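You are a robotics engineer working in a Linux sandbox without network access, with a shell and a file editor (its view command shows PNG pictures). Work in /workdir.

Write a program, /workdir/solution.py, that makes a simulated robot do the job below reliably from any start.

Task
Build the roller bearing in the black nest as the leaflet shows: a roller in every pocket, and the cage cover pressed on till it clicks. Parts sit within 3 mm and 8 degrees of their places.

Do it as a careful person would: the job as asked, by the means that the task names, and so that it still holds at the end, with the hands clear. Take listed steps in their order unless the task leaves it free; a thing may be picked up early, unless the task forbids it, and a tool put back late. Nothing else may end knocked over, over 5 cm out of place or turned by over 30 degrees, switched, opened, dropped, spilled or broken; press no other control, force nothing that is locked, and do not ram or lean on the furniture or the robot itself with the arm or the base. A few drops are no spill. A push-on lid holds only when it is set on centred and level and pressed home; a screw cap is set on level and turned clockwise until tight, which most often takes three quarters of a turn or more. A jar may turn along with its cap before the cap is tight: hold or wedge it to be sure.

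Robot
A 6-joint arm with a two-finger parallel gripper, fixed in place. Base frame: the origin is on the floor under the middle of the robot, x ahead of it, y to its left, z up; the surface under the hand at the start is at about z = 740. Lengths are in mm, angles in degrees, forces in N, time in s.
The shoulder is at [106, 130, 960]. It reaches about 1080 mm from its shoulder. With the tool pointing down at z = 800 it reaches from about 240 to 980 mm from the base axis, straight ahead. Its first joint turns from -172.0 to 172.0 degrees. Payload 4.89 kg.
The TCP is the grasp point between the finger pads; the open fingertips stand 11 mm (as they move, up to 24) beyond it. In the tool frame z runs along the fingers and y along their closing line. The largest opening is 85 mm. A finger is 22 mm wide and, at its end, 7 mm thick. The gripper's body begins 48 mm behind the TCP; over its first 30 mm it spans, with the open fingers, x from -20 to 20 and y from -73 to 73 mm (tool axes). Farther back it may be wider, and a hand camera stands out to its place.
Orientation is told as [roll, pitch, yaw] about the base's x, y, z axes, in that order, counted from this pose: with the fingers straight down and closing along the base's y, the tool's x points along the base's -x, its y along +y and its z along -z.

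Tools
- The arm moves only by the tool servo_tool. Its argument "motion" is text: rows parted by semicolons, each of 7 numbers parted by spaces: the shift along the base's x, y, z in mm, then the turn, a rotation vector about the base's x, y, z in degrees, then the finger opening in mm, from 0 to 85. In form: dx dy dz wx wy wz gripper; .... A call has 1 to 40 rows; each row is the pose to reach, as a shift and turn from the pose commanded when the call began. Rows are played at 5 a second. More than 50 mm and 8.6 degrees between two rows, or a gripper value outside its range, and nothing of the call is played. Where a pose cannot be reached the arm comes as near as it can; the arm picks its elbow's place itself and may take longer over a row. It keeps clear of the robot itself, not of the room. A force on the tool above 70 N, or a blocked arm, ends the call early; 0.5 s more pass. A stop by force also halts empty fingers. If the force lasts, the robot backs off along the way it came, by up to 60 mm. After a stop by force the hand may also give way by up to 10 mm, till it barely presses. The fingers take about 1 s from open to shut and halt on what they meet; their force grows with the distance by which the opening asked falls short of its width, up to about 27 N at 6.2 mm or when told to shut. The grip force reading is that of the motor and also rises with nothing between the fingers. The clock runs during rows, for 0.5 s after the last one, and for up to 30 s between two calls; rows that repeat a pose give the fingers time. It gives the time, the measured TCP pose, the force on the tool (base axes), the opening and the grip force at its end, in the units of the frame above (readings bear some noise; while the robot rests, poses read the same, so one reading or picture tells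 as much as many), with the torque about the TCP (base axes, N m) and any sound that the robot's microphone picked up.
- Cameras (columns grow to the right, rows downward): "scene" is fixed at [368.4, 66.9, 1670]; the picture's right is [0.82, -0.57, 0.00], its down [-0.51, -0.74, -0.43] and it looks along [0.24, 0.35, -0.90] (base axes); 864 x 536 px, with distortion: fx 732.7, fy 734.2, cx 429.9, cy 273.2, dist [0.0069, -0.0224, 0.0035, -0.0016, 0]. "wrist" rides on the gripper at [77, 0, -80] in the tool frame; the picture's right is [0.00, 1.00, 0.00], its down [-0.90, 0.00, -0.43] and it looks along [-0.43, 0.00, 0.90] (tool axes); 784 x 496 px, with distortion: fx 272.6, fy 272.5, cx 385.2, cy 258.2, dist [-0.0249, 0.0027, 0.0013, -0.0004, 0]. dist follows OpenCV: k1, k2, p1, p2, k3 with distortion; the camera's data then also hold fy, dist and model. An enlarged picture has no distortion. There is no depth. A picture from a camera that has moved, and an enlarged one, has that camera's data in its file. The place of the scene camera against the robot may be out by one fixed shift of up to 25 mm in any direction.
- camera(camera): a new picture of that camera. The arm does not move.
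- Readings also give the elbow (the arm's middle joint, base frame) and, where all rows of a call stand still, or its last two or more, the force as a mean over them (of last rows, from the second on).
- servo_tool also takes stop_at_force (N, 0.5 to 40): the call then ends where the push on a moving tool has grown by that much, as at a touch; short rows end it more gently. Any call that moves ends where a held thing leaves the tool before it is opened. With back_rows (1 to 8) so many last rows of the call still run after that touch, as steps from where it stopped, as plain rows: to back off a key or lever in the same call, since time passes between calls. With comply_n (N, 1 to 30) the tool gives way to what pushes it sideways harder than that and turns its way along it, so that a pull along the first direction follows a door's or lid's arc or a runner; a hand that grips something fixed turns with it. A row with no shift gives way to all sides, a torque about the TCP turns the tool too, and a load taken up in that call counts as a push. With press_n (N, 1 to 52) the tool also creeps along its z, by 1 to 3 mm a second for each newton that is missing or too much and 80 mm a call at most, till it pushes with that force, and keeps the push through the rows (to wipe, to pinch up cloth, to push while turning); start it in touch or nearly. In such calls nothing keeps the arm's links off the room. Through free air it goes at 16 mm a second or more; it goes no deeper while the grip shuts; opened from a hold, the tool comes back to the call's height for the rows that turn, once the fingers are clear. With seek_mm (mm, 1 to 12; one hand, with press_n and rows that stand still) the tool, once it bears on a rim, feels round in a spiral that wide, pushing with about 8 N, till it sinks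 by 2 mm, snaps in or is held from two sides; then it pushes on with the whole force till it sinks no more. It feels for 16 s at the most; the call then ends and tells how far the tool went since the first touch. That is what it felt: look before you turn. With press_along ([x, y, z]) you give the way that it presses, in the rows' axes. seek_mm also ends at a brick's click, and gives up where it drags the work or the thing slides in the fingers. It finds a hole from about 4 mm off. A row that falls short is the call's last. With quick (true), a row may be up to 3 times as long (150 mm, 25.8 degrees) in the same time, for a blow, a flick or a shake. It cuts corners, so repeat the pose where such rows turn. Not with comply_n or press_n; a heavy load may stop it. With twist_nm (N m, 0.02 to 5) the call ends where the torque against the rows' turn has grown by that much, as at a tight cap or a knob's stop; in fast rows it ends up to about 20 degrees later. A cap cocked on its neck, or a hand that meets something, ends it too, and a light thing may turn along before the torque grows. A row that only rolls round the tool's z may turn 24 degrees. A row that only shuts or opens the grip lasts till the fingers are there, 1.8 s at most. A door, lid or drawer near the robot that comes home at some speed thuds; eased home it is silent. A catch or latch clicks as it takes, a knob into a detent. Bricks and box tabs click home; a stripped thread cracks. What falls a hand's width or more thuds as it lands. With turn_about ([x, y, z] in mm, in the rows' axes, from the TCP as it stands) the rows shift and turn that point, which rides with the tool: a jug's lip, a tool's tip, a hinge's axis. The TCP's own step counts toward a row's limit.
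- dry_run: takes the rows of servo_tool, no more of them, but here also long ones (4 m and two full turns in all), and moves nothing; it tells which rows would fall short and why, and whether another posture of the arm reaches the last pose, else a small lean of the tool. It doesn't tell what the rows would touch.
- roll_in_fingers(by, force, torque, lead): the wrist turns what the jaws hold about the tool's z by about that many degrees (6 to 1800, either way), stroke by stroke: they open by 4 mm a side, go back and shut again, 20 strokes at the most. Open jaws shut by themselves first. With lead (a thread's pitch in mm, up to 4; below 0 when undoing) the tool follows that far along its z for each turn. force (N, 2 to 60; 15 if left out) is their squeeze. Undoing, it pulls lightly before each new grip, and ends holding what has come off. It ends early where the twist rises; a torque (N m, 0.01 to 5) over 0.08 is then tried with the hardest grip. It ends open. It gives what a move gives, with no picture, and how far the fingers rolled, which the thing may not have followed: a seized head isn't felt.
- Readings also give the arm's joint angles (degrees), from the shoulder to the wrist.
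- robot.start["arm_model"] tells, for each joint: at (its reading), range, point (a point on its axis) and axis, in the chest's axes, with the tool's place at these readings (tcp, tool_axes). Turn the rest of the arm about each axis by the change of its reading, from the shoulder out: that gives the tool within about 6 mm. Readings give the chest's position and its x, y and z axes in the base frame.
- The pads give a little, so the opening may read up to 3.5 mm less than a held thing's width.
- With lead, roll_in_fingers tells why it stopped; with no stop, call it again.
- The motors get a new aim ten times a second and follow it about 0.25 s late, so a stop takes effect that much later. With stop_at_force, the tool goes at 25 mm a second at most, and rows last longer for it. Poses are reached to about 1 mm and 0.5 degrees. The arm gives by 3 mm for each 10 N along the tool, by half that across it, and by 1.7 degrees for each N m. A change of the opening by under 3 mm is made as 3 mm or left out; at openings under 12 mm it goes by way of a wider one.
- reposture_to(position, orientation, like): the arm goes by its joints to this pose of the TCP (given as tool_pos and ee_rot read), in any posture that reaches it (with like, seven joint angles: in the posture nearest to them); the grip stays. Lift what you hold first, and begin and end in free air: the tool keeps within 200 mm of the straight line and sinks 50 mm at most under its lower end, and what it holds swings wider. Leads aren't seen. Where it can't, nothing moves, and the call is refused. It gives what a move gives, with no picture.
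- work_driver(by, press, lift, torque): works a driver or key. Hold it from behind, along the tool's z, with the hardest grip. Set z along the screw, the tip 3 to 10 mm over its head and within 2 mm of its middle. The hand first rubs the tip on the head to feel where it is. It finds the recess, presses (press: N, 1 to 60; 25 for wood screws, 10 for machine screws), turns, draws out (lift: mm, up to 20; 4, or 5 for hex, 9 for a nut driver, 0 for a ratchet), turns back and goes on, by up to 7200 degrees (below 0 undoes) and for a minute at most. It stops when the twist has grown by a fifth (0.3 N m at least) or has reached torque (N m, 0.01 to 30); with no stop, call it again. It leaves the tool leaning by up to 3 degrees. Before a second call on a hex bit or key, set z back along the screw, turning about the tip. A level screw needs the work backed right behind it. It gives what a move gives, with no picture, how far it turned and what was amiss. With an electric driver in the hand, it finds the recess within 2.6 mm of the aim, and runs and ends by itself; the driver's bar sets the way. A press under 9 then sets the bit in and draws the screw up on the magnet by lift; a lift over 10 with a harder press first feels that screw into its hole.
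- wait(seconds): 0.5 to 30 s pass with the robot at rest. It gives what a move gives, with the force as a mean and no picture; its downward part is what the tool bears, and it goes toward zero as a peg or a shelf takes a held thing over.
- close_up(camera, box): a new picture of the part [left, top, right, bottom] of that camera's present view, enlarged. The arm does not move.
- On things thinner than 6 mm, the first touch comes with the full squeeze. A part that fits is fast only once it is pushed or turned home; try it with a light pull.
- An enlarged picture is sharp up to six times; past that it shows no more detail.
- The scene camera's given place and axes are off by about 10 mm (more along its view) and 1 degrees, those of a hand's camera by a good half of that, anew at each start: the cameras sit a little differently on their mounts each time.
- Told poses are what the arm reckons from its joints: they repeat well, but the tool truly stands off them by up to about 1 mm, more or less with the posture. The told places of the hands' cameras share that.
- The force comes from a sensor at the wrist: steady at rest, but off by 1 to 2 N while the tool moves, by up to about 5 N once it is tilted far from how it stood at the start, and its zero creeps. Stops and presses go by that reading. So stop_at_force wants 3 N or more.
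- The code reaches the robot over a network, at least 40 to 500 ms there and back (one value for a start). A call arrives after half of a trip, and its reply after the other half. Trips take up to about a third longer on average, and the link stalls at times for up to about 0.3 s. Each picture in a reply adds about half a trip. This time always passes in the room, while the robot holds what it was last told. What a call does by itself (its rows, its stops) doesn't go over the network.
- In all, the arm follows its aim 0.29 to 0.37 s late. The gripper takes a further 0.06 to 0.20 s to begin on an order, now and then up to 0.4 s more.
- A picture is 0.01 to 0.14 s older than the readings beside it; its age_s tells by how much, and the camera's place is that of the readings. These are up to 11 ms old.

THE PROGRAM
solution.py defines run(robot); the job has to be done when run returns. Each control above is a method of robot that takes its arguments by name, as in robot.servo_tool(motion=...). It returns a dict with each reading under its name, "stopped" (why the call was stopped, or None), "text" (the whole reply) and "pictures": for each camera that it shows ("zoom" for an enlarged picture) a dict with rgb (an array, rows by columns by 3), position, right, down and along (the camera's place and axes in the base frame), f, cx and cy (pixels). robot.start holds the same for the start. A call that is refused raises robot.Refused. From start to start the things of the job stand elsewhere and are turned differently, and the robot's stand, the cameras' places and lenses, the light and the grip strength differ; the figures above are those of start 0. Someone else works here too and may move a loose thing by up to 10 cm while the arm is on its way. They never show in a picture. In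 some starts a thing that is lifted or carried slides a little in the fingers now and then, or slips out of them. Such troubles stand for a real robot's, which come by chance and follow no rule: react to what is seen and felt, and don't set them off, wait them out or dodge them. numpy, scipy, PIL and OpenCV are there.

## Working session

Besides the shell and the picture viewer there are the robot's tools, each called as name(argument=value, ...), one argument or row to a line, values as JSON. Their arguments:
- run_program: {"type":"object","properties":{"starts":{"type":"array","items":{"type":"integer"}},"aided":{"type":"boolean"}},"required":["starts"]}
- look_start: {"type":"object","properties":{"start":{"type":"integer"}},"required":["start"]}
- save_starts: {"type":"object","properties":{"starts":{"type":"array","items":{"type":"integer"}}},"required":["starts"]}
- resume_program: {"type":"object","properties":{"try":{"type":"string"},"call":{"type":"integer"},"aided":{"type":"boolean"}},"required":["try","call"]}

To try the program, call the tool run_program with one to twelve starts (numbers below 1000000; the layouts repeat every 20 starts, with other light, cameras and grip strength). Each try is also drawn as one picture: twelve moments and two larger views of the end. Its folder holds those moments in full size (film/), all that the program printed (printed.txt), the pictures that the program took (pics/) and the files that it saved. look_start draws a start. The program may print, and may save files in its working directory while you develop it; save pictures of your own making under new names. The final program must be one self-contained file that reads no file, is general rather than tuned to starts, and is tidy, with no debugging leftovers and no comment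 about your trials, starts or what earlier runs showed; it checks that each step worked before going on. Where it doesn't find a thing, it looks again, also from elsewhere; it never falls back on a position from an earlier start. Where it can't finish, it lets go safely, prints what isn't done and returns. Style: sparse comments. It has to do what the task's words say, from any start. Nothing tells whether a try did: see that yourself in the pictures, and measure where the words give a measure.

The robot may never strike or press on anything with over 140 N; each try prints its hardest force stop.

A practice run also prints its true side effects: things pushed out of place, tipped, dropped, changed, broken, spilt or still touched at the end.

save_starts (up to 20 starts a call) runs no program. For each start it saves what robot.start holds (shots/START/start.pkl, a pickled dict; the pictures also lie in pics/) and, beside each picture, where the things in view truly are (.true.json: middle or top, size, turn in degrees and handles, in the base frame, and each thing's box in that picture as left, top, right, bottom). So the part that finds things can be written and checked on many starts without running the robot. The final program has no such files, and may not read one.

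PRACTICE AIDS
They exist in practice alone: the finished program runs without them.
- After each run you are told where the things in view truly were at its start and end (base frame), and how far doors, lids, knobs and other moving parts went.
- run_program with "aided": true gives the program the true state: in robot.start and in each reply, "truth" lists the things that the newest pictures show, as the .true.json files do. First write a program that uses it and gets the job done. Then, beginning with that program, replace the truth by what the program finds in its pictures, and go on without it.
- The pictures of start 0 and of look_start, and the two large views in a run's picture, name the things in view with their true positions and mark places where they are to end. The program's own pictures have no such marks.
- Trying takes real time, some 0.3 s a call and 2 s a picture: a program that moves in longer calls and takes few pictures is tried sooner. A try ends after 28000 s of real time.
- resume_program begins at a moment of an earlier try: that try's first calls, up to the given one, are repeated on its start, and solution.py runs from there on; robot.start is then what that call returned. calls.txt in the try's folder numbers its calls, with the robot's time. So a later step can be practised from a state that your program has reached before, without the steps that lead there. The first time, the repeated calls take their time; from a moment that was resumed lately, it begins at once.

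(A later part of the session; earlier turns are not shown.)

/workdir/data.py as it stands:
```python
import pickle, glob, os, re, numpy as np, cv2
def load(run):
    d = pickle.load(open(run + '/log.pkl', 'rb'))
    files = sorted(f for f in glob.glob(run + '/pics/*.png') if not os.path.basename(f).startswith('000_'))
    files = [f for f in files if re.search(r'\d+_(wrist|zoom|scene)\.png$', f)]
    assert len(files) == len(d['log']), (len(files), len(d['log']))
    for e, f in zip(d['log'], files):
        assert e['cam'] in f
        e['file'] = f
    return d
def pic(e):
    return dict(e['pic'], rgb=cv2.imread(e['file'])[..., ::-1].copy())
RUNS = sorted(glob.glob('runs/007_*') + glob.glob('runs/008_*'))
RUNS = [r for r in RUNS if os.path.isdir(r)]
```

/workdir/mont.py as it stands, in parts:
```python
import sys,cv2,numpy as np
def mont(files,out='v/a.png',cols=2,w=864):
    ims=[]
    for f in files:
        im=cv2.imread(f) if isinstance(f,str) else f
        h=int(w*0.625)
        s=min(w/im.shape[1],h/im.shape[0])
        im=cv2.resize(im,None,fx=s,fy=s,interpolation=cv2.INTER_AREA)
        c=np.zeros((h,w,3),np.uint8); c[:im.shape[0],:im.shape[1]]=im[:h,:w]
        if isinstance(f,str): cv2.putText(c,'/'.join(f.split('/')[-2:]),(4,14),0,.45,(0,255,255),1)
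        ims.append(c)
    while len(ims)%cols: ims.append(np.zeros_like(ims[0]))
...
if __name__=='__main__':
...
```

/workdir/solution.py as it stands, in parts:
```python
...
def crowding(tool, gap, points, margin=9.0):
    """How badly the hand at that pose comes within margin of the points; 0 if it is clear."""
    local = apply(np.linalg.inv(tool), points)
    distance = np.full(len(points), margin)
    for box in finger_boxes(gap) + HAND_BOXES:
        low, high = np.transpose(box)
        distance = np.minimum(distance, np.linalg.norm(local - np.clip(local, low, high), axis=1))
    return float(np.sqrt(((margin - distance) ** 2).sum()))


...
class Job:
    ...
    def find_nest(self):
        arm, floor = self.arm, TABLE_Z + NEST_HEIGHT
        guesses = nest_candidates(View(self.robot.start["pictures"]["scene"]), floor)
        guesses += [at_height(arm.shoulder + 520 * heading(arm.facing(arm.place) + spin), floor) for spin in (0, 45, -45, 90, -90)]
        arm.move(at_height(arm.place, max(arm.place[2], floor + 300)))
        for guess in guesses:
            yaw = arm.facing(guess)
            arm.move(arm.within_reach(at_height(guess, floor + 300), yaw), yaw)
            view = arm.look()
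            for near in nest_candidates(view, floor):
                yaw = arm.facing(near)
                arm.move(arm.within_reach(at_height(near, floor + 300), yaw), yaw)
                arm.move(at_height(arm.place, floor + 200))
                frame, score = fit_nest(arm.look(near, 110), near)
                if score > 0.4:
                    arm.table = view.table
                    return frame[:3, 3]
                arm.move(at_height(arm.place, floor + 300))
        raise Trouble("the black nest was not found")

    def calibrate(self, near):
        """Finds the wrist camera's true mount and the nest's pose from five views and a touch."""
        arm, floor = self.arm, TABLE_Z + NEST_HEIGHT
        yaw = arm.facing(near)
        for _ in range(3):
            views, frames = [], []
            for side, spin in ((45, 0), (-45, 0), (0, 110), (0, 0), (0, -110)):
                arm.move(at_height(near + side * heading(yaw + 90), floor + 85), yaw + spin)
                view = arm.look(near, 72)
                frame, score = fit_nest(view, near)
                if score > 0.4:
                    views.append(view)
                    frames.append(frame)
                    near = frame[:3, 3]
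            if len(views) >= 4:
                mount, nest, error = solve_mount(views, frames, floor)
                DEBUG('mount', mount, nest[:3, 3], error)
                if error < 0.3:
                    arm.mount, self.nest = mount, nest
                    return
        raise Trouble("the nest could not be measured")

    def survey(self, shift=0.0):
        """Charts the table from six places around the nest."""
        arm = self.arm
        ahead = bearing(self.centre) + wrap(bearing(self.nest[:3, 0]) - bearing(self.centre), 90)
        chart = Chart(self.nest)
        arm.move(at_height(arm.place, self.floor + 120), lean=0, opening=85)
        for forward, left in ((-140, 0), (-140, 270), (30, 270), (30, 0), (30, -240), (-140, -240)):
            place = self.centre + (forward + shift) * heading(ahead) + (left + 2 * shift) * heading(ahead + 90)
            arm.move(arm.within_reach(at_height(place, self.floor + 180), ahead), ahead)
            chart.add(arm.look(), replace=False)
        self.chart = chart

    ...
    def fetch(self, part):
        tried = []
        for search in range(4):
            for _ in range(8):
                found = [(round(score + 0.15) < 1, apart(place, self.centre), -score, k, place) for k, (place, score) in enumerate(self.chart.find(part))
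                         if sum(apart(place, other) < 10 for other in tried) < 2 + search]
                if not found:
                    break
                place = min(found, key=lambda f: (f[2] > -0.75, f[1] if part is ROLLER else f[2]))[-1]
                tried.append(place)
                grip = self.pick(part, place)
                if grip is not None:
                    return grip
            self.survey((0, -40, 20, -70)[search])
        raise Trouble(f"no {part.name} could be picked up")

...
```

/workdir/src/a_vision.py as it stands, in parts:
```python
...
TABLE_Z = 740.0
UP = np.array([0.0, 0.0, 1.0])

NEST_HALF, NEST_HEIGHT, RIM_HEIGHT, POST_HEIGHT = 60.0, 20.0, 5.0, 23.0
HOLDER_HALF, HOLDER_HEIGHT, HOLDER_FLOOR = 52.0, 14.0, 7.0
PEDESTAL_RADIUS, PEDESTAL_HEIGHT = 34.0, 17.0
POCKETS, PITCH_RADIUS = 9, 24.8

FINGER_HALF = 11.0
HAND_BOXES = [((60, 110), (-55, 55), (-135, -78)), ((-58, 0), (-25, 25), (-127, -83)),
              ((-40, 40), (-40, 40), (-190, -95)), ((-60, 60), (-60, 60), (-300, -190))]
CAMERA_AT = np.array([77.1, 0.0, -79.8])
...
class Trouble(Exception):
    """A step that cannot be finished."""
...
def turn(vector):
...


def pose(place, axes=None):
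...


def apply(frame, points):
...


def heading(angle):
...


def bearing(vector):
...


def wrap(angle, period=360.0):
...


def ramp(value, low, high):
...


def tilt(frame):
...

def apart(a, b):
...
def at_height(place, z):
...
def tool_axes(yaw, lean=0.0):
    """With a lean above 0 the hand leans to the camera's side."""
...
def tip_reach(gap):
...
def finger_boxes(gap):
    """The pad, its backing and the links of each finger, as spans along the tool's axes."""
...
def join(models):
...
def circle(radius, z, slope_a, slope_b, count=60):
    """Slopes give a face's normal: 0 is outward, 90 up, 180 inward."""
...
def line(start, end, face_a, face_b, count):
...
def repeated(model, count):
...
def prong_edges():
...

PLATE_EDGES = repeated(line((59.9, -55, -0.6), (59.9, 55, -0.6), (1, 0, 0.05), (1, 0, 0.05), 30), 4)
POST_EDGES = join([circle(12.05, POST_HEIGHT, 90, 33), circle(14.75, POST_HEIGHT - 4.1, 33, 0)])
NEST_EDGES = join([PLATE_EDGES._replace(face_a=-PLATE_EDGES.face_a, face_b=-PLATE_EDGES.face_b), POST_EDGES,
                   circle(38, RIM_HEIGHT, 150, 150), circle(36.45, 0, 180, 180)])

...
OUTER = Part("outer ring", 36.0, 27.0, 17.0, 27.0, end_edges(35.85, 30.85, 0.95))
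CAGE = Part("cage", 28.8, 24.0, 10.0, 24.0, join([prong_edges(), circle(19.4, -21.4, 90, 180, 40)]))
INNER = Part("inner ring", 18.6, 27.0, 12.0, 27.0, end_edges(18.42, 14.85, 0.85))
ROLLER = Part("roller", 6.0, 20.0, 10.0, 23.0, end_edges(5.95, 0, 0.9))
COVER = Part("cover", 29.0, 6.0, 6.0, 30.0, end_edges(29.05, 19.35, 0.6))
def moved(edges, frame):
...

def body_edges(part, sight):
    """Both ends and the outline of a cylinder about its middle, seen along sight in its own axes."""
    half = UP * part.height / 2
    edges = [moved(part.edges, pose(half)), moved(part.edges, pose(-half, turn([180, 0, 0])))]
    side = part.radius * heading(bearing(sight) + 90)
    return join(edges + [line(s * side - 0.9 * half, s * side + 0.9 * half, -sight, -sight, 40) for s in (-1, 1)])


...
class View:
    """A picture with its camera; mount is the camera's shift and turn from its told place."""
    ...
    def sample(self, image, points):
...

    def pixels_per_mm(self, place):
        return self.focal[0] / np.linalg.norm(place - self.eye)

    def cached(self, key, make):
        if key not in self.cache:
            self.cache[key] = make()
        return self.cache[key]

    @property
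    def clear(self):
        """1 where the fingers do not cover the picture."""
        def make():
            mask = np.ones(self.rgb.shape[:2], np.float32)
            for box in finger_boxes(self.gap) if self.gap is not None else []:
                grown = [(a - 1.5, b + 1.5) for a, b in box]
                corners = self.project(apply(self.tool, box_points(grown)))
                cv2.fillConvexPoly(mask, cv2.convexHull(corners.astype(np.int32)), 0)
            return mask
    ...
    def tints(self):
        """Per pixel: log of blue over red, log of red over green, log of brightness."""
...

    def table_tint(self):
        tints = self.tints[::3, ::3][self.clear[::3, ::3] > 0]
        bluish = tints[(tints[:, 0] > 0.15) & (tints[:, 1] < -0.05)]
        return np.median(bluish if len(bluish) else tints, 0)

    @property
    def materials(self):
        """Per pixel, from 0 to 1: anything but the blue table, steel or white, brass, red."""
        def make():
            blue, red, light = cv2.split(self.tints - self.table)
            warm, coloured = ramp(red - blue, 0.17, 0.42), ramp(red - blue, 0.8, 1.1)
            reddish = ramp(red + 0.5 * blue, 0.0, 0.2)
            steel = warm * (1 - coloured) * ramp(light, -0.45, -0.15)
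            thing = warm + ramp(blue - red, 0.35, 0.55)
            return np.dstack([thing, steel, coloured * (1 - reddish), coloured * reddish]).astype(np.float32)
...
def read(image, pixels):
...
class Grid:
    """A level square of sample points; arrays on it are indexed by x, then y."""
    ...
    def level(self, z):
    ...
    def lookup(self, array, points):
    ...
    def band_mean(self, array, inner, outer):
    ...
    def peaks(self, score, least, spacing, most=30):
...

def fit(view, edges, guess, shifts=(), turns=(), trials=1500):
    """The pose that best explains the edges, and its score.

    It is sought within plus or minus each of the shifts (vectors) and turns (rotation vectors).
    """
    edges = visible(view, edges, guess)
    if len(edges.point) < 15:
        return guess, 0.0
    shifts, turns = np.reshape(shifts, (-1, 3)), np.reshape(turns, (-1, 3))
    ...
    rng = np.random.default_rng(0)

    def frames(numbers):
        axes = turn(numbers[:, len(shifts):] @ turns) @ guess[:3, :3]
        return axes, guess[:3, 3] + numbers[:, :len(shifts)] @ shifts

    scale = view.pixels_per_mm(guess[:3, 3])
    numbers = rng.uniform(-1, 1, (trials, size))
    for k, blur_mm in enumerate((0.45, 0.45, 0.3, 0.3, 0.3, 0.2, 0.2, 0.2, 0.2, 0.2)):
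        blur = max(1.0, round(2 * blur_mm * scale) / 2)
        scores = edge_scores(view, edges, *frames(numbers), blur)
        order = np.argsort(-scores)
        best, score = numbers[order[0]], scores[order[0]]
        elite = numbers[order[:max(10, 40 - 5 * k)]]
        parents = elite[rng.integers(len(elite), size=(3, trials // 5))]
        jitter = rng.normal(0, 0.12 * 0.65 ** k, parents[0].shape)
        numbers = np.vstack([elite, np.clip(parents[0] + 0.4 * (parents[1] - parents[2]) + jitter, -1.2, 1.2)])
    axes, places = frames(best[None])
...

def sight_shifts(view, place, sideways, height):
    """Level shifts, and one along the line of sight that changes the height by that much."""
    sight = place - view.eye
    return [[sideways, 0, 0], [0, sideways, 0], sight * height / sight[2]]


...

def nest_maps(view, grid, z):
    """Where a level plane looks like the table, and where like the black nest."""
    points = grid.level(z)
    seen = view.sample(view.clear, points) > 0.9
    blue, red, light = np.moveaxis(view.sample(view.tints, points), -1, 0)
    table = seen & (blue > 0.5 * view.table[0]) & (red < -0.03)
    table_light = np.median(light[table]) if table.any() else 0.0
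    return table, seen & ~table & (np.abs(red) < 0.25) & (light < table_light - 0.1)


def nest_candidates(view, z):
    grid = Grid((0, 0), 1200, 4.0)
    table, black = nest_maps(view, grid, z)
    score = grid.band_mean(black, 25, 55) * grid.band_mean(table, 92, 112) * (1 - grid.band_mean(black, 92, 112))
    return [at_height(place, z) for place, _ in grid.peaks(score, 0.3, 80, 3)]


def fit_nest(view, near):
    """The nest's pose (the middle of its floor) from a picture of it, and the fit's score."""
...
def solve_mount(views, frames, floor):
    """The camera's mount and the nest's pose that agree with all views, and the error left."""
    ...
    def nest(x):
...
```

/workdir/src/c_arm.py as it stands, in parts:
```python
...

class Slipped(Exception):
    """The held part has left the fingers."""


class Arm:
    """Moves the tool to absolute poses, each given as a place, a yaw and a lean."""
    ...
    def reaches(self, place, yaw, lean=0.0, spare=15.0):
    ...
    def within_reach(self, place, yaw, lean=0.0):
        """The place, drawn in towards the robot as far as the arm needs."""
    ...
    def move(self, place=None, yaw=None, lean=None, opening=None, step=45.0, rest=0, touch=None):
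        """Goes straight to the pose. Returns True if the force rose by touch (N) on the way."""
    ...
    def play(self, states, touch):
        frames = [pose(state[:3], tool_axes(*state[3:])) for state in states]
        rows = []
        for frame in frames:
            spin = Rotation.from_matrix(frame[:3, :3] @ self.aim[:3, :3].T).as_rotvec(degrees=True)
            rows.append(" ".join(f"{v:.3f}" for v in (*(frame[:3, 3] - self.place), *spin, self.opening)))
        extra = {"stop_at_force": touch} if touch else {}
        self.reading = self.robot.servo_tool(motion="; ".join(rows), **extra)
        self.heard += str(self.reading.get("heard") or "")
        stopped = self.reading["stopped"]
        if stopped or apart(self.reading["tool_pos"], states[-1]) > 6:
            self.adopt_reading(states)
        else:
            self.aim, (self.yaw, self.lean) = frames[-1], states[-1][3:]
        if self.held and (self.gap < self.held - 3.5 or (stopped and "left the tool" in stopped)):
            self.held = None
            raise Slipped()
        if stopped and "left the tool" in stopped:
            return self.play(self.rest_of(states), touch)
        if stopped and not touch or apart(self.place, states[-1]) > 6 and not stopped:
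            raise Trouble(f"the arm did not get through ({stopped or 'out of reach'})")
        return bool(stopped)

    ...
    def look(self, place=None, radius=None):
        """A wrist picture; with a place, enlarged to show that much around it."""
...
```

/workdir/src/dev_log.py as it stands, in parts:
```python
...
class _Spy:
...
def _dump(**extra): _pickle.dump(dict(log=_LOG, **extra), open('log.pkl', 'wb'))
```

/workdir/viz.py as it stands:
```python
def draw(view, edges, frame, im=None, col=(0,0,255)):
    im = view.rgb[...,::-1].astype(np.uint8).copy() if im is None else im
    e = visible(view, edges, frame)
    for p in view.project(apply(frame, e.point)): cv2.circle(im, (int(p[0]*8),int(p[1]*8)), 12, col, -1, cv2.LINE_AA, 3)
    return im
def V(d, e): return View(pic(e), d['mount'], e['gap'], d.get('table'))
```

View /workdir/v/a.png

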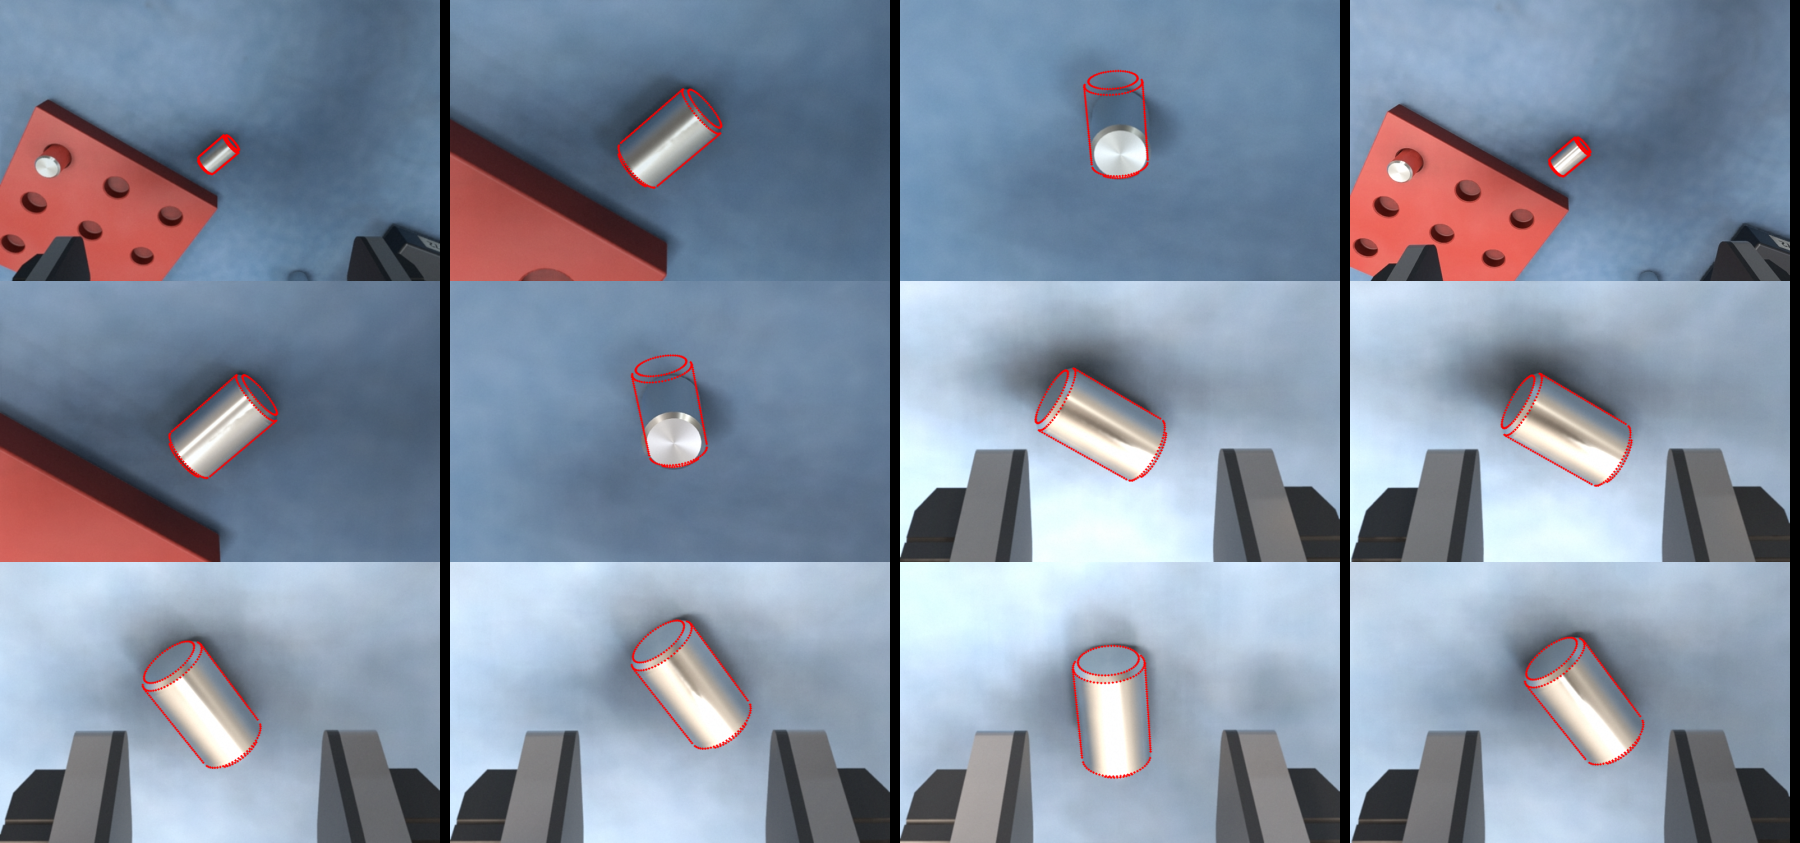

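```bash
cd /workdir && cat > t10.py <<'EOF'
exec(open('src/a_vision.py').read()+open('src/b_chart.py').read()+open('viz.py').read())
from data import *
from mont import mont
d=load('runs/009_start3'); ims=[]
for k in (8,56,64):
    v=V(d,d['log'][k-1]); m=v.materials
    ims+=[v.rgb[...,::-1].astype(np.uint8),(np.clip(np.dstack([m[...,1],m[...,1]+m[...,2],m[...,1]+m[...,2]+m[...,3]])+.25*m[...,:1],0,1)*255).astype(np.uint8)]
    print(v.table, v.table_tint())
v=V(d,d['log'][64]); print(v.rgb[300,400],v.rgb[450,400],v.rgb[50,400],v.tints[450,400],v.tints[50,400])
mont(ims,'v/a.png',2,640)
EOF
python3 t10.py
```

```text
[ 0.23424935 -0.12159109  5.114746  ] [ 0.23133206 -0.12001324  5.2516956 ]
[ 0.23424935 -0.12159109  5.114746  ] [ 0.23112273 -0.11824965  5.245613  ]
[ 0.23424935 -0.12159109  5.114746  ] [ 0.23573256 -0.12142277  5.2521744 ]
[255. 254. 243.] [245. 255. 255.] [180. 197. 215.] [ 0.03751898 -0.03841734  5.572125  ] [ 0.17136478 -0.08522511  5.3209825 ]
```

View /workdir/v/a.png

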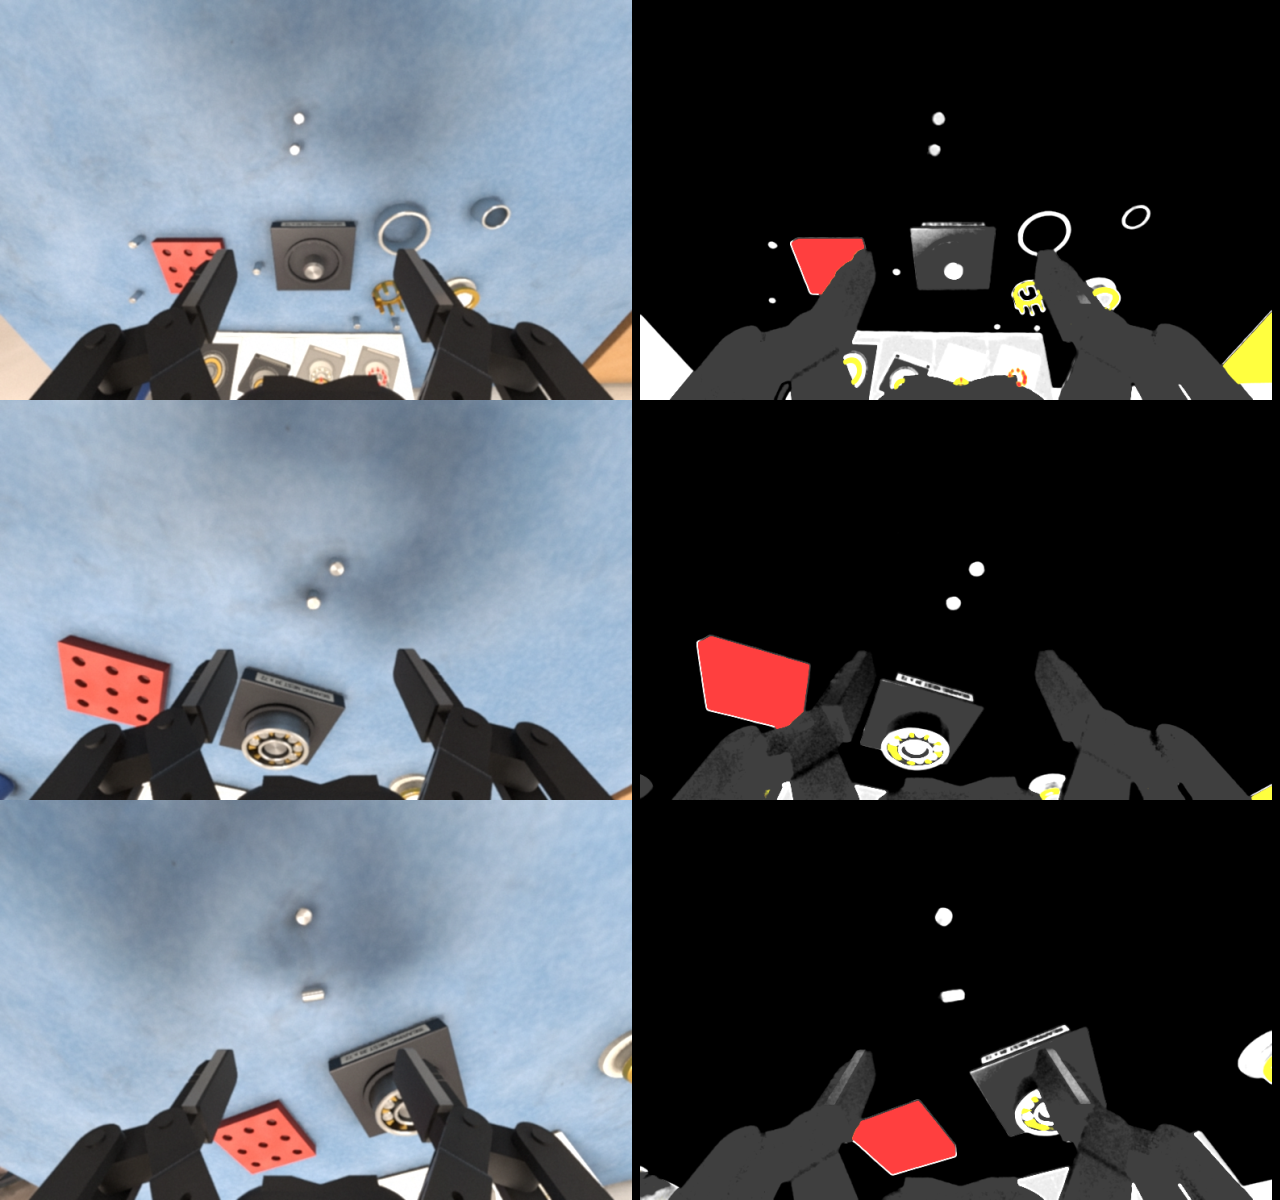

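```bash
cd /workdir && python3 - <<'EOF'
s=open('src/a_vision.py').read()
a=s.index("    def table_tint"); b=s.index("    @property\n    def materials")
s=s[:a]+'''    def table_tint(self):
        """The tint of the bluest large surface."""
        tints = self.tints[::3, ::3][self.clear[::3, ::3] > 0]
        warmth = tints[:, 1] - tints[:, 0]
        return np.median(tints[np.abs(warmth - np.percentile(warmth, 10)) < 0.2], 0)

'''+s[b:]
s=s.replace('''            reddish = ramp(''','''            warm = np.maximum(warm, ramp(self.rgb.min(2), 235, 250))
            reddish = ramp(''')
a=s.index("def nest_maps"); b=s.index("def nest_candidates")
s=s[:a]+'''def nest_maps(view, grid, z):
    """Where a level plane looks like the table, and where like the black nest."""
    points = grid.level(z)
    seen = view.sample(view.clear, points) > 0.9
    blue, red, light = np.moveaxis(view.sample(view.tints, points) - view.table, -1, 0)
    table = seen & (red - blue < 0.27)
    table_light = np.median(light[table]) if table.any() else 0.0
    return table, seen & ~table & (red - blue < 0.9) & (light < table_light - 0.1)


'''+s[b:]
open('src/a_vision.py','w').write(s)
EOF
cat > t10.py <<'EOF'
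exec(open('src/a_vision.py').read()+open('src/b_chart.py').read()+open('viz.py').read())
from data import *
import json
np.set_printoptions(precision=2,suppress=True,linewidth=200)
out=[]
for k in range(20):
    s=pickle.load(open(f'shots/{k}/start.pkl','rb')); v=View(s['pictures']['scene'])
    T=[t for f in glob.glob(f'shots/{k}/pics/*.true.json') for t in (lambda j: j if isinstance(j,list) else j.get('things',j.get('truth')))(json.load(open(f))) if t['name']=='bearing nest']
    c=nest_candidates(v,760); out.append((k,len(c),round(apart(c[0],T[0]['centre'])) if T and c else None,round(float(v.table[0]),2)))
print(out)
F,E=[],[]
for r in sorted(glob.glob('runs/009_*')):
    d=load(r); N=d['nest'][:3,3]; n=0
    for l in open(r+'/debug.txt'):
        m=re.match(r'\d+/p(\d+) t=\d+ cage \[.*\] (\S+) ',l)
        if not m: continue
        n+=1
        if n<2 or n%2: continue
        v=V(d,d['log'][int(m[1])-1]); prong=float(m[2])
        for k in range(9):
            top=N+UP*23+24.8*heading(prong+20+40*k)
            f,s=fit(v,ROLLER.edges,pose(top),sight_shifts(v,top,1.5,3),trials=500)
            pts=top+np.vstack([rr*heading(np.arange(0,360,30.)) for rr in (1.5,3,4.2)])
            mat=v.sample(v.materials,pts[None])[0].mean(0); t=np.median(v.sample(v.tints,pts[None])[0]-v.table,0)
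            (F if k<n-2 else E).append(np.r_[s,mat[1:3],t[1]-t[0],t[2]])
for n,a in (('filled',F),('empty',E)):
    print(n,len(a),'score steel brass warmth light'); print(np.percentile(a,[0,2,50,98,100],axis=0))
EOF
python3 t10.py
```

```text
[(0, 2, None, 0.46), (1, 2, None, 0.33), (2, 2, 64, 0.37), (3, 1, None, 0.26), (4, 3, 39, 0.37), (5, 1, None, 0.36), (6, 1, None, 0.35), (7, 3, 25, 0.35), (8, 1, 32, 0.36), (9, 1, 44, 0.22), (10, 3, None, 0.41), (11, 3, 19, 0.36), (12, 2, 16, 0.35), (13, 1, None, 0.36), (14, 1, None, 0.28), (15, 1, None, 0.29), (16, 1, 7, 0.4), (17, 1, None, 0.16), (18, 1, None, 0.39), (19, 2, 54, 0.39)]
filled 120 score steel brass warmth light
[[ 0.37  0.8   0.    0.36 -0.03]
 [ 0.41  0.93  0.    0.36  0.03]
 [ 0.68  1.    0.    0.58  0.46]
 [ 0.74  1.    0.    0.66  0.87]
 [ 0.75  1.    0.01  0.67  0.88]]
empty 150 score steel brass warmth light
[[ 0.15  0.    0.43  0.81 -0.94]
 [ 0.15  0.    0.5   0.99 -0.78]
 [ 0.19  0.    0.85  1.47 -0.08]
 [ 0.24  0.43  1.    1.91  0.62]
 [ 0.24  0.49  1.    1.95  0.67]]
```

```bash
cd /workdir && cat > src/b_chart.py <<'EOF'


# ---------------------------------------------------------------- parts

def spins(part, angle):
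    return [UP * angle] if part is CAGE else []


def fit_standing(view, part, top):
    """The pose of an upright part near top, and the fit's score. It may stand higher or lower."""
    level, score = fit(view, part.edges, pose(top), level_shifts(7), spins(part, 20), 4000)
    free, free_score = fit(view, part.edges, level, sight_shifts(view, level[:3, 3], 1.5, 16), spins(part, 3), 3000)
    return (level, score) if abs(free[2, 3] - top[2]) < 3.5 else (free, free_score)


def fit_tilted(view, part, top):
    """The pose of a part that leans on something near top, and the fit's score."""
    def attempt(frame, sideways, height, lean, trials, blur):
        shifts = sight_shifts(view, frame[:3, 3], sideways, height)
        return fit(view, part.edges, frame, shifts, [[lean, 0, 0], [0, lean, 0]] + spins(part, lean * 1.5), trials, blur)

    leans = [[0, 0, 0], *(22 * heading(np.arange(0, 360, 60.0)))]
    found = [attempt(pose(top, turn(lean)), 13, 18, 14, 5000, 2.0) for lean in leans]
    found.sort(key=lambda one: -one[1])
    return max((attempt(frame, 2, 5, 5, 3000, 1.0) for frame, _ in found[:3]), key=lambda one: one[1])


def fit_lying(view, part, middle):
    """The pose of a part that lies on its side near middle, and the fit's score."""
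    def attempt(frame, reach, spin):
        sight = (frame[:3, 3] - view.eye) @ frame[:3, :3]
        return fit(view, body_edges(part, sight / np.linalg.norm(sight)), frame, level_shifts(reach), [UP * spin], 2500)

    guesses = (pose(middle, turn(UP * yaw) @ turn([0, 90, 0])) for yaw in range(0, 180, 20))
    frame, _ = max((attempt(guess, 9, 11) for guess in guesses), key=lambda one: one[1])
    frame, score = attempt(frame, 1, 3)
    return frame @ pose(UP * part.height / 2), score


def find_stray(before, after, nest):
    """The middle and the direction of the largest new thing on the nest, or None."""
    grid = Grid(nest[:3, 3], 130, 1.0)
    points = grid.level(nest[2, 3] + 25)
    seen = before.sample(before.clear, points) * after.sample(after.clear, points) > 0.9
    change = after.sample(after.tints, points) - before.sample(before.tints, points)
    change = np.linalg.norm(change - np.median(change[seen], 0), axis=-1) * seen
    labels, _ = ndimage.label(grid.band_mean(change > 0.3, 0, 4) > 0.5)
    on_nest = np.abs((grid.xy - nest[:2, 3]) @ nest[:2, :2]).max(-1) < NEST_HALF + 2
    areas = np.bincount(labels[on_nest & (labels > 0)], minlength=1)
    if areas.max() < 45:
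        return None
    cells = grid.xy[labels == areas.argmax()]
    middle = cv2.minEnclosingCircle(cells.astype(np.float32))[0]
    return at_height(middle, nest[2, 3] + 25), bearing(np.linalg.eigh(np.cov(cells.T))[1][:, 1])


# ---------------------------------------------------------------- the table

Layer = namedtuple("Layer", "thing steel brass red")


class Chart:
    """The table seen from above, pieced together from wrist pictures at three heights."""

    LEVELS = (7.0, 21.0, 27.0)

    def __init__(self, nest, ring_in):
        self.nest, self.ring_in = nest, ring_in
        self.table = nest[2, 3] - NEST_HEIGHT
        self.grid = Grid(nest[:3, 3], 570, 1.5)
        self.sums = np.zeros((len(self.LEVELS), *self.grid.xy.shape[:2], 4), np.float32)
        self.weights = np.zeros((*self.sums.shape[:-1], 1), np.float32)

    def add(self, view, replace=True):
        for sums, weights, level in zip(self.sums, self.weights, self.LEVELS):
            points = self.grid.level(self.table + level)
            steepness = (view.eye[2] - self.table - level) / np.linalg.norm(view.eye - points, axis=-1)
            weight = ((view.sample(view.clear, points) > 0.99) * steepness ** 6)[..., None]
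            keep = 1 - replace * ramp(weight, 0.05, 0.15)
            sums[:] = keep * sums + weight * view.sample(view.materials, points)
            weights[:] = keep * weights + weight
        self.update()

    def erase(self, place, radius):
        self.sums[:, self.distance(place) < radius] = 0
        self.update()

    def update(self):
        seen = self.weights > 0.02
        maps = seen * self.sums / (self.weights + 1e-6)
        self.low, self.middle, self.high = (Layer(*np.moveaxis(layer, -1, 0)) for layer in maps)
        self.unseen = ~seen[1, ..., 0]
        self.from_nest = np.abs((self.grid.xy - self.nest[:2, 3]) @ self.nest[:2, :2]).max(-1) - NEST_HALF
        holder = self.opened(~self.opened(self.low.red + self.middle.red < 1.2, 16), 12)
        loose = (self.low.thing > 0.5) & (self.low.red < 0.5) & (self.from_nest > 25)
        solid = self.grid.band_mean(loose, 0, 6)
        self.bulky = self.opened(solid > 0.4, 48)
        self.tall = self.spread(self.bulky, 22) & (solid > 0.6)

        radius = self.distance(self.nest[:3, 3])
        core = (radius < OUTER.radius + 1) * OUTER.seat if self.ring_in else (radius < 16) * POST_HEIGHT
        on_nest = NEST_HEIGHT + np.maximum(core, (radius < RIM_RADIUS + 1) * RIM_HEIGHT)
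        self.ground = self.table + np.where(self.from_nest < 1, on_nest, holder * HOLDER_HEIGHT)

    def distance(self, place):
        return np.linalg.norm(self.grid.xy - place[:2], axis=-1)

    def room(self, mask):
        """Each cell's distance from the mask."""
        return np.minimum(cv2.distanceTransform((~mask).astype(np.uint8), cv2.DIST_L2, 5), 1e4) * self.grid.step

    def spread(self, mask, by):
        return self.room(mask) <= by

    def opened(self, mask, radius):
        """The mask without its parts that are narrower than a disc of that radius."""
        return self.spread(~self.spread(~mask, radius), radius)

    def marks(self, part):
        """How much each cell looks like the middle of that part."""
        mean, low, middle, high = self.grid.band_mean, self.low, self.middle, self.high
        if part is ROLLER:
            lying, standing, in_holder = (mean(layer.steel, 0, 5) - 3 * mean(layer.steel + self.unseen, 13, 17)
                                          for layer in (low, middle, high))
            score = np.where(mean(high.red, 8, 14) > 0.4, in_holder, np.maximum(standing, 0.7 * lying))
            return score * (mean(middle.brass, 0, 14) < 0.15)
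        if part in (OUTER, INNER):
            bore = np.linalg.norm(part.edges.point[:, :2], axis=1).min()
            beside = mean(high.steel, bore - 8, bore - 3) + mean(high.steel, part.radius + 3, part.radius + 7)
            return mean(high.steel, bore + 0.5, part.radius - 0.5) - beside
        band = (mean(low.thing, 20, 28) + mean(low.brass, 20, 28)) / 2
        score = band - mean(low.thing, 0, 12) - mean(low.thing, 36, 42)
        if part is CAGE:
            return score
        band = (mean(middle.thing, 20, 28) + 2 * mean(middle.brass, 20, 28)) / 3
        return np.maximum(0.7 * score, band * mean(middle.steel, 0, 17) - mean(middle.thing, 42, 48))

    def find(self, part):
        """Places of loose parts of that kind with their scores, the likeliest first."""
        return self.grid.peaks(self.marks(part) * ~self.bulky * (self.from_nest > 0), 0.3, 2 * part.radius)

    def top_at(self, part, place):
        """Where the top of an upright part at that place is likely to be."""
        support = self.grid.lookup(self.ground, [place])[0]
        if part is ROLLER and abs(support - self.table - HOLDER_HEIGHT) < 1:
            support = self.table + HOLDER_FLOOR
        if part is COVER and self.grid.lookup(self.middle.steel, [place])[0] > 0.5:
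            support = self.table + PEDESTAL_HEIGHT
        return at_height(place, support + part.height)

    def obstacles(self, centre, reach, spared=0.0):
        """Points on the tops of the things around centre, except the low ones within spared of it."""
        distance = self.distance(centre)
        loose = (self.middle.thing > 0.5) & (self.middle.red < 0.5) & (self.from_nest > 8)
        height = np.maximum(self.ground - self.table, loose * OUTER.height) * (distance > spared)
        height[self.tall] = np.minimum(10 + 2 * self.room(~self.tall)[self.tall], 280)
        points = np.dstack([self.grid.xy, self.table + height])[::2, ::2]
        return points[((height > 0) & (distance < reach))[::2, ::2]]

    def free_spots(self, near):
        taken = (self.low.thing + self.middle.thing > 0.5) | self.unseen | (self.from_nest < 0)
        score = np.minimum(self.room(taken), 90) - 0.15 * self.distance(near) + 100
        return [at_height(place, self.table) for place, _ in self.grid.peaks(score, 0, 50, 12)]
EOF
python3 - <<'EOF'
s=open('src/a_vision.py').read()
s=s.replace("NEST_HALF, NEST_HEIGHT, RIM_HEIGHT, POST_HEIGHT = 60.0, 20.0, 5.0, 23.0\nHOLDER_HALF, HOLDER_HEIGHT, HOLDER_FLOOR = 52.0, 14.0, 7.0\nPEDESTAL_RADIUS, PEDESTAL_HEIGHT = 34.0, 17.0",
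"NEST_HALF, NEST_HEIGHT, POST_HEIGHT = 60.0, 20.0, 23.0\nRIM_RADIUS, RIM_HEIGHT = 43.0, 5.0\nHOLDER_HEIGHT, HOLDER_FLOOR, PEDESTAL_HEIGHT = 14.0, 7.0, 17.0")
s=s.replace("turns=(), trials=1500):","turns=(), trials=1500, coarseness=1.0):")
s=s.replace('''    for k, blur_mm in enumerate((0.45, 0.45, 0.3, 0.3, 0.3, 0.2, 0.2, 0.2, 0.2, 0.2)):
        blur = max(1.0, round(2 * blur_mm * scale) / 2)''','''    for k, blur_mm in enumerate((0.45, 0.45, 0.3, 0.3, 0.3, 0.2, 0.2, 0.2, 0.2, 0.2)):
        blur = max(1.0, round(2 * coarseness * blur_mm * scale) / 2)''')
s=s.replace('''def sight_shifts(view, place, sideways, height):
    """Level shifts, and one along the line of sight that changes the height by that much."""
    sight = place - view.eye
    return [[sideways, 0, 0], [0, sideways, 0], sight * height / sight[2]]
''','''def level_shifts(sideways):
    return [[sideways, 0, 0], [0, sideways, 0]]


def sight_shifts(view, place, sideways, height):
    """Level shifts, and one along the line of sight that changes the height by that much."""
    sight = place - view.eye
    return level_shifts(sideways) + [sight * height / sight[2]]
''')
s=s.replace('''    def pixels_per_mm(''','''    def slide(self, place, z):
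        """The point at height z that is seen in line with place."""
        return self.eye + (place - self.eye) * (z - self.eye[2]) / (place[2] - self.eye[2])

    def pixels_per_mm(''')
s=s.replace('''PLATE_EDGES = repeated(line((59.9, -55, -0.6), (59.9, 55, -0.6), (1, 0, 0.05), (1, 0, 0.05), 30), 4)''','''PLATE_EDGES = repeated(line((59.9, -55, -0.6), (59.9, 55, -0.6), (-1, 0, -0.05), (-1, 0, -0.05), 30), 4)''')
s=s.replace('''NEST_EDGES = join([PLATE_EDGES._replace(face_a=-PLATE_EDGES.face_a, face_b=-PLATE_EDGES.face_b), POST_EDGES,
                   circle(38, RIM_HEIGHT, 150, 150), circle(36.45, 0, 180, 180)])''','''NEST_EDGES = join([PLATE_EDGES, POST_EDGES, circle(38, RIM_HEIGHT, 150, 150), circle(36.45, 0, 180, 180)])''')
open('src/a_vision.py','w').write(s)

s=open('src/c_arm.py').read()
s=s.replace('''class Slipped(Exception):
    """The held part has left the fingers."""
''','''class Setback(Exception):
    """A part has slipped out of the fingers, or a move did not get through."""
''')
s=s.replace('raise Slipped()','raise Setback("the part slipped out")').replace('raise Trouble(f"the arm did','raise Setback(f"the arm did')
open('src/c_arm.py','w').write(s)
EOF
cat > src/d_job.py <<'EOF'


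# ---------------------------------------------------------------- grasps

class Grasp(namedtuple("Grasp", "place yaw lean cost")):
    @property
    def tool(self):
        return pose(self.place, tool_axes(self.yaw, self.lean))


def pinch(point, width, yaw, lean, along_pad=0.0, cost=0.0):
    """The grasp whose fingertips end at point, along_pad from their middle towards the camera."""
    return Grasp(point - tool_axes(yaw, lean) @ [along_pad, 0, tip_reach(width)], yaw, lean, cost)


def top_grasps(part, frame):
    """Grasps from above across a standing or tilted part; the cage is taken on a prong."""
    top, axis = frame[:3, 3], frame[:3, 2]
    yaws = bearing(frame[:3, 0]) + 10 + np.arange(0, 360, 20.0) if part is CAGE else bearing(axis) + np.arange(0, 360, 7.5)
    for yaw in yaws:
        for lean in range(-42, 43, 3):
            slant, roll, _ = np.degrees(np.arcsin(np.clip(-axis @ tool_axes(yaw, lean), -1, 1)))
            if abs(roll) < 5 and abs(slant) < 29:
                along_pad = np.clip(slant / 2, -5, 5)
                depth = part.depth - (FINGER_HALF - abs(along_pad)) * abs(np.sin(np.radians(slant)))
                yield pinch(top - depth * axis, 2 * part.radius, yaw, lean, along_pad, 0.4 * abs(slant) + abs(roll))


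def end_grasp(part, frame, yaw, lean):
    """The slanted grasp near a cylinder's top that clears the table both lying and standing."""
    return pinch(apply(frame, -UP * 8.5), 2 * part.radius, yaw, lean, -4.7)


def tip_points(gap):
    half, tip = gap / 2, tip_reach(gap)
    return np.array([(x, side * y, z) for x in np.linspace(-FINGER_HALF, FINGER_HALF, 5) for side in (-1, 1)
                     for y, z in ((half, tip), (half + 4, tip), (half + 7.5, tip), (half + 14, tip - 3))])


def crowding(tool, gap, points, margin=9.0):
    """How badly the hand at that pose comes within margin of the points; 0 if it is clear."""
    local = apply(np.linalg.inv(tool), points)
    distance = np.full(len(points), margin)
    for box in finger_boxes(gap) + HAND_BOXES:
        low, high = np.transpose(box)
        distance = np.minimum(distance, np.linalg.norm(local - np.clip(local, low, high), axis=1))
    return float(np.sqrt(((margin - distance) ** 2).sum()))


def wide_of(width):
    return min(width + 14, 85)


# ---------------------------------------------------------------- the job

ORDER = (OUTER, CAGE, INNER, ROLLER, COVER)
LYING_LEAN, STANDING_LEAN = -52.0, 38.0


class Job:
    def __init__(self, robot):
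        self.robot = robot
        self.arm = Arm(robot)
        self.floor = TABLE_Z + NEST_HEIGHT
        self.nest = self.chart = self.overview = None
        self.ahead = 0.0
        self.missing = {part: POCKETS if part is ROLLER else 1 for part in ORDER}
        self.empty_pockets = []
        self.clicked = False

    @property
    def centre(self):
        return self.nest[:3, 3].copy()

    def run(self):
        scene = View(self.robot.start["pictures"]["scene"])
        self.calibrate(self.find_nest(nest_candidates(scene, self.floor))[:3, 3])
        self.survey()
        self.inspect()
        for part in ORDER:
            self.install(part)
        self.press_cover()

    def undone(self):
        return ([f"{count} x {part.name} to be seated" for part, count in self.missing.items() if count]
                + ["the cover to be pressed till it clicks"] * (not self.clicked))

    # ------------------------------------------------------------ getting to know the table

    def find_nest(self, guesses):
        """Looks for the nest at the guesses, then all around. Returns its pose."""
        arm, facing = self.arm, self.arm.facing(self.arm.place)
        around = [arm.shoulder + 550 * heading(facing + spin) for spin in (0, 40, -40, 80, -80)]
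        for guess in guesses + around:
            self.look_down(guess, 300)
            view = arm.look()
            for near in nest_candidates(view, self.floor):
                self.look_down(near, 300)
                self.look_down(near, 200)
                close = arm.look(near, 110)
                frame, score = fit_nest(close, near)
                DEBUG('nest', frame[:3, 3], score)
                if score > 0.35:
                    arm.table = view.table
                    return pose(close.slide(frame[:3, 3], self.floor), turn(UP * bearing(frame[:3, 0])))
        raise Trouble("the black nest was not found")

    def look_down(self, place, height):
        arm, yaw = self.arm, self.arm.facing(place)
        self.rise(height)
        arm.move(arm.within_reach(at_height(place, self.floor + height), yaw), yaw, 0)

    def calibrate(self, near):
        """Finds the wrist camera's true mount and the nest's pose from five views of the nest."""
        arm = self.arm
        for _ in range(3):
            yaw = arm.facing(near)
            views, frames = [], []
            for side, spin in ((45, 0), (-45, 0), (0, 110), (0, 0), (0, -110)):
                arm.move(at_height(near + side * heading(yaw + 90), self.floor + 85), yaw + spin, rest=1)
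                view = arm.look(near, 72)
                frame, score = fit_nest(view, near)
                if score > 0.4:
                    views.append(view)
                    frames.append(frame)
                    near = frame[:3, 3]
            if len(views) >= 4:
                mount, nest, error = solve_mount(views, frames, self.floor)
                DEBUG('mount', mount, nest[:3, 3], error)
                if error < 0.2:
                    arm.mount, self.nest = mount, nest
                    self.ahead = bearing(near) + wrap(bearing(nest[:3, 0]) - bearing(near), 90)
                    return
            near = self.find_nest([near])[:3, 3]
        raise Trouble("the nest could not be measured")

    def survey(self, shift=0.0):
        """Charts the table from six places around the nest."""
        arm, ahead = self.arm, self.ahead
        chart = Chart(self.nest, not self.missing[OUTER])
        self.rise(150)
        for forward, left in ((30, 0), (30, 270), (-140, 270), (-140, 0), (-140, -240), (30, -240)):
            place = self.centre + (forward - abs(shift)) * heading(ahead) + (left + 2 * shift) * heading(ahead + 90)
            arm.move(arm.within_reach(place + UP * 180, ahead), ahead, 0, 85)
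            chart.add(arm.look(), replace=False)
        self.chart = chart

    # ------------------------------------------------------------ moving about

    def rise(self, height):
        if self.arm.place[2] < self.floor + height - 1:
            self.arm.move(at_height(self.arm.place, self.floor + height), step=20 if self.arm.held else 45)

    def travel(self, place, yaw, lean, opening=None):
        """Goes to a pose above the low things, with a bend towards the robot if tall ones are in the way."""
        arm = self.arm
        self.rise(min(place[2] - self.floor, 85))
        start, goal = np.r_[arm.place, arm.yaw, arm.lean], np.r_[place, yaw, lean]
        middle, step = (start + goal) / 2, 30 if arm.held else 45
        points = self.chart.obstacles(middle, apart(start, goal) / 2 + 300)
        points = points[points[:, 2] > self.floor + 35][::5]

        def risk(bend):
            via = middle - np.r_[bend * heading(self.ahead), 0, 0]
            states = np.r_[np.linspace(start, via, 5)[1:], np.linspace(via, goal, 5)[1:-1]]
            return sum(crowding(pose(s[:3], tool_axes(*s[3:])), 85, points) for s in states) + bend / 20, bend, via

        _, bend, via = min(risk(bend) for bend in (0, 50, 100, 150))
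        if bend and arm.reaches(via[:3], *via[3:]):
            DEBUG('bend', bend)
            arm.move(via[:3], *via[3:], opening, step)
        arm.move(place, yaw, lean, opening, step, rest=1)

    def hover(self, grasp, opening=85):
        self.travel(at_height(grasp.place, max(grasp.place[2] + 60, self.floor + 85)), grasp.yaw, grasp.lean, opening)

    def choose(self, grasps, width, centre, spared, most_rise):
        """The reachable grasp with the most room, raised by at most most_rise to clear the ground; or None."""
        arm, chart = self.arm, self.chart
        facing = arm.facing(centre)
        points = chart.obstacles(centre, 300, spared)
        tips = np.vstack([tip_points(width), tip_points(wide_of(width))])
        grasps = [Grasp(g.place, facing + wrap(g.yaw - facing), g.lean, g.cost + 0.03 * abs(wrap(g.yaw - facing)))
                  for g in grasps]
        best = None
        for grasp in sorted(grasps, key=lambda g: g.cost):
            if best and best.cost <= grasp.cost:
                break
            lowest = apply(grasp.tool, tips)
            rise = max(0.0, (chart.grid.lookup(chart.ground, lowest) + 1.1 - lowest[:, 2]).max())
            if rise <= most_rise and all(arm.reaches(grasp.place + UP * up, grasp.yaw, grasp.lean) for up in (0, 80)):
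                grasp = grasp._replace(place=grasp.place + UP * rise)
                near = points[points[:, 2] > lowest[:, 2].min() - 1]
                cost = grasp.cost + 2 * rise + crowding(grasp.tool, wide_of(width), near)
                if not best or cost < best.cost:
                    best = grasp._replace(cost=cost)
        DEBUG('choose', centre, best)
        return best

    def close_on(self, grasp, width, slack=3.0):
        """Goes down to the grasp and shuts the fingers. True if they hold something of that width."""
        arm = self.arm
        if apart(grasp.place, arm.place) > 1.5:
            arm.move(at_height(grasp.place, arm.place[2]))
        if arm.move(grasp.place, step=3, touch=6):
            DEBUG('touched', arm.place - grasp.place)
            arm.move(arm.place + UP * 1.2)
        if arm.place[2] < grasp.place[2] + 4:
            arm.move(opening=0 if slack > 3 else width - 12, rest=2)
            DEBUG('gap', arm.gap)
            if abs(arm.gap + 0.5 - width) < slack:
                arm.held = arm.gap
                return True
            arm.move(opening=wide_of(width), rest=2)
        self.rise(85)
        return False

    def release(self, clearance=8.0):
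        arm = self.arm
        arm.held = None
        arm.move(opening=arm.gap + clearance, rest=2)
        self.rise(85)

    # ------------------------------------------------------------ picking

    def fetch(self, part):
        """Finds and picks up a part. Returns its pose in the tool's frame."""
        for shift in (0, 30, -50, 70, None):
            tried = []
            for _ in range(10):
                found = [(place, score) for place, score in self.chart.find(part)
                         if sum(apart(place, other) < 10 for other in tried) < 1 + (score > 0.5)]
                if not found:
                    break
                sure = [place for place, score in found if score > 0.8]
                place = min(sure, key=lambda p: apart(p, self.centre)) if sure else found[0][0]
                tried.append(place)
                grip = self.pick(part, self.chart.top_at(part, place))
                if grip is not None:
                    return grip
            if shift is not None:
                self.survey(shift)
        raise Trouble(f"no {part.name} could be picked up")

    def pick(self, part, top, charted=True):
        """Tries to take the part near top. Returns its pose in the tool's frame, or None."""
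        arm, chart, width = self.arm, self.chart, 2 * part.radius
        spared = part.radius + (10 if part is COVER else 5)
        grasp = self.choose(top_grasps(part, pose(top)), width, top, spared, np.inf)
        if grasp is None:
            return None
        self.hover(grasp)
        chart.add(arm.look())
        if charted:
            places = [place for place, _ in chart.find(part) if apart(place, top) < 15]
            if not places:
                return None
            top = chart.top_at(part, places[0])
        frame = self.locate(part, top)
        if frame is None:
            return None
        if tilt(frame) > 60:
            self.stand_up(part, frame)
            return None
        grasp = self.choose(top_grasps(part, frame), width, frame[:3, 3], spared, part.depth - 2.5)
        return self.take(part, frame, grasp) if grasp else None

    def locate(self, part, top):
        view = self.arm.look(top - UP * part.height / 3, part.radius + 20)
        frame, score = fit_standing(view, part, top)
        DEBUG('standing', part.name, top, frame[:3, 3] - top, score)
        if part is not ROLLER:
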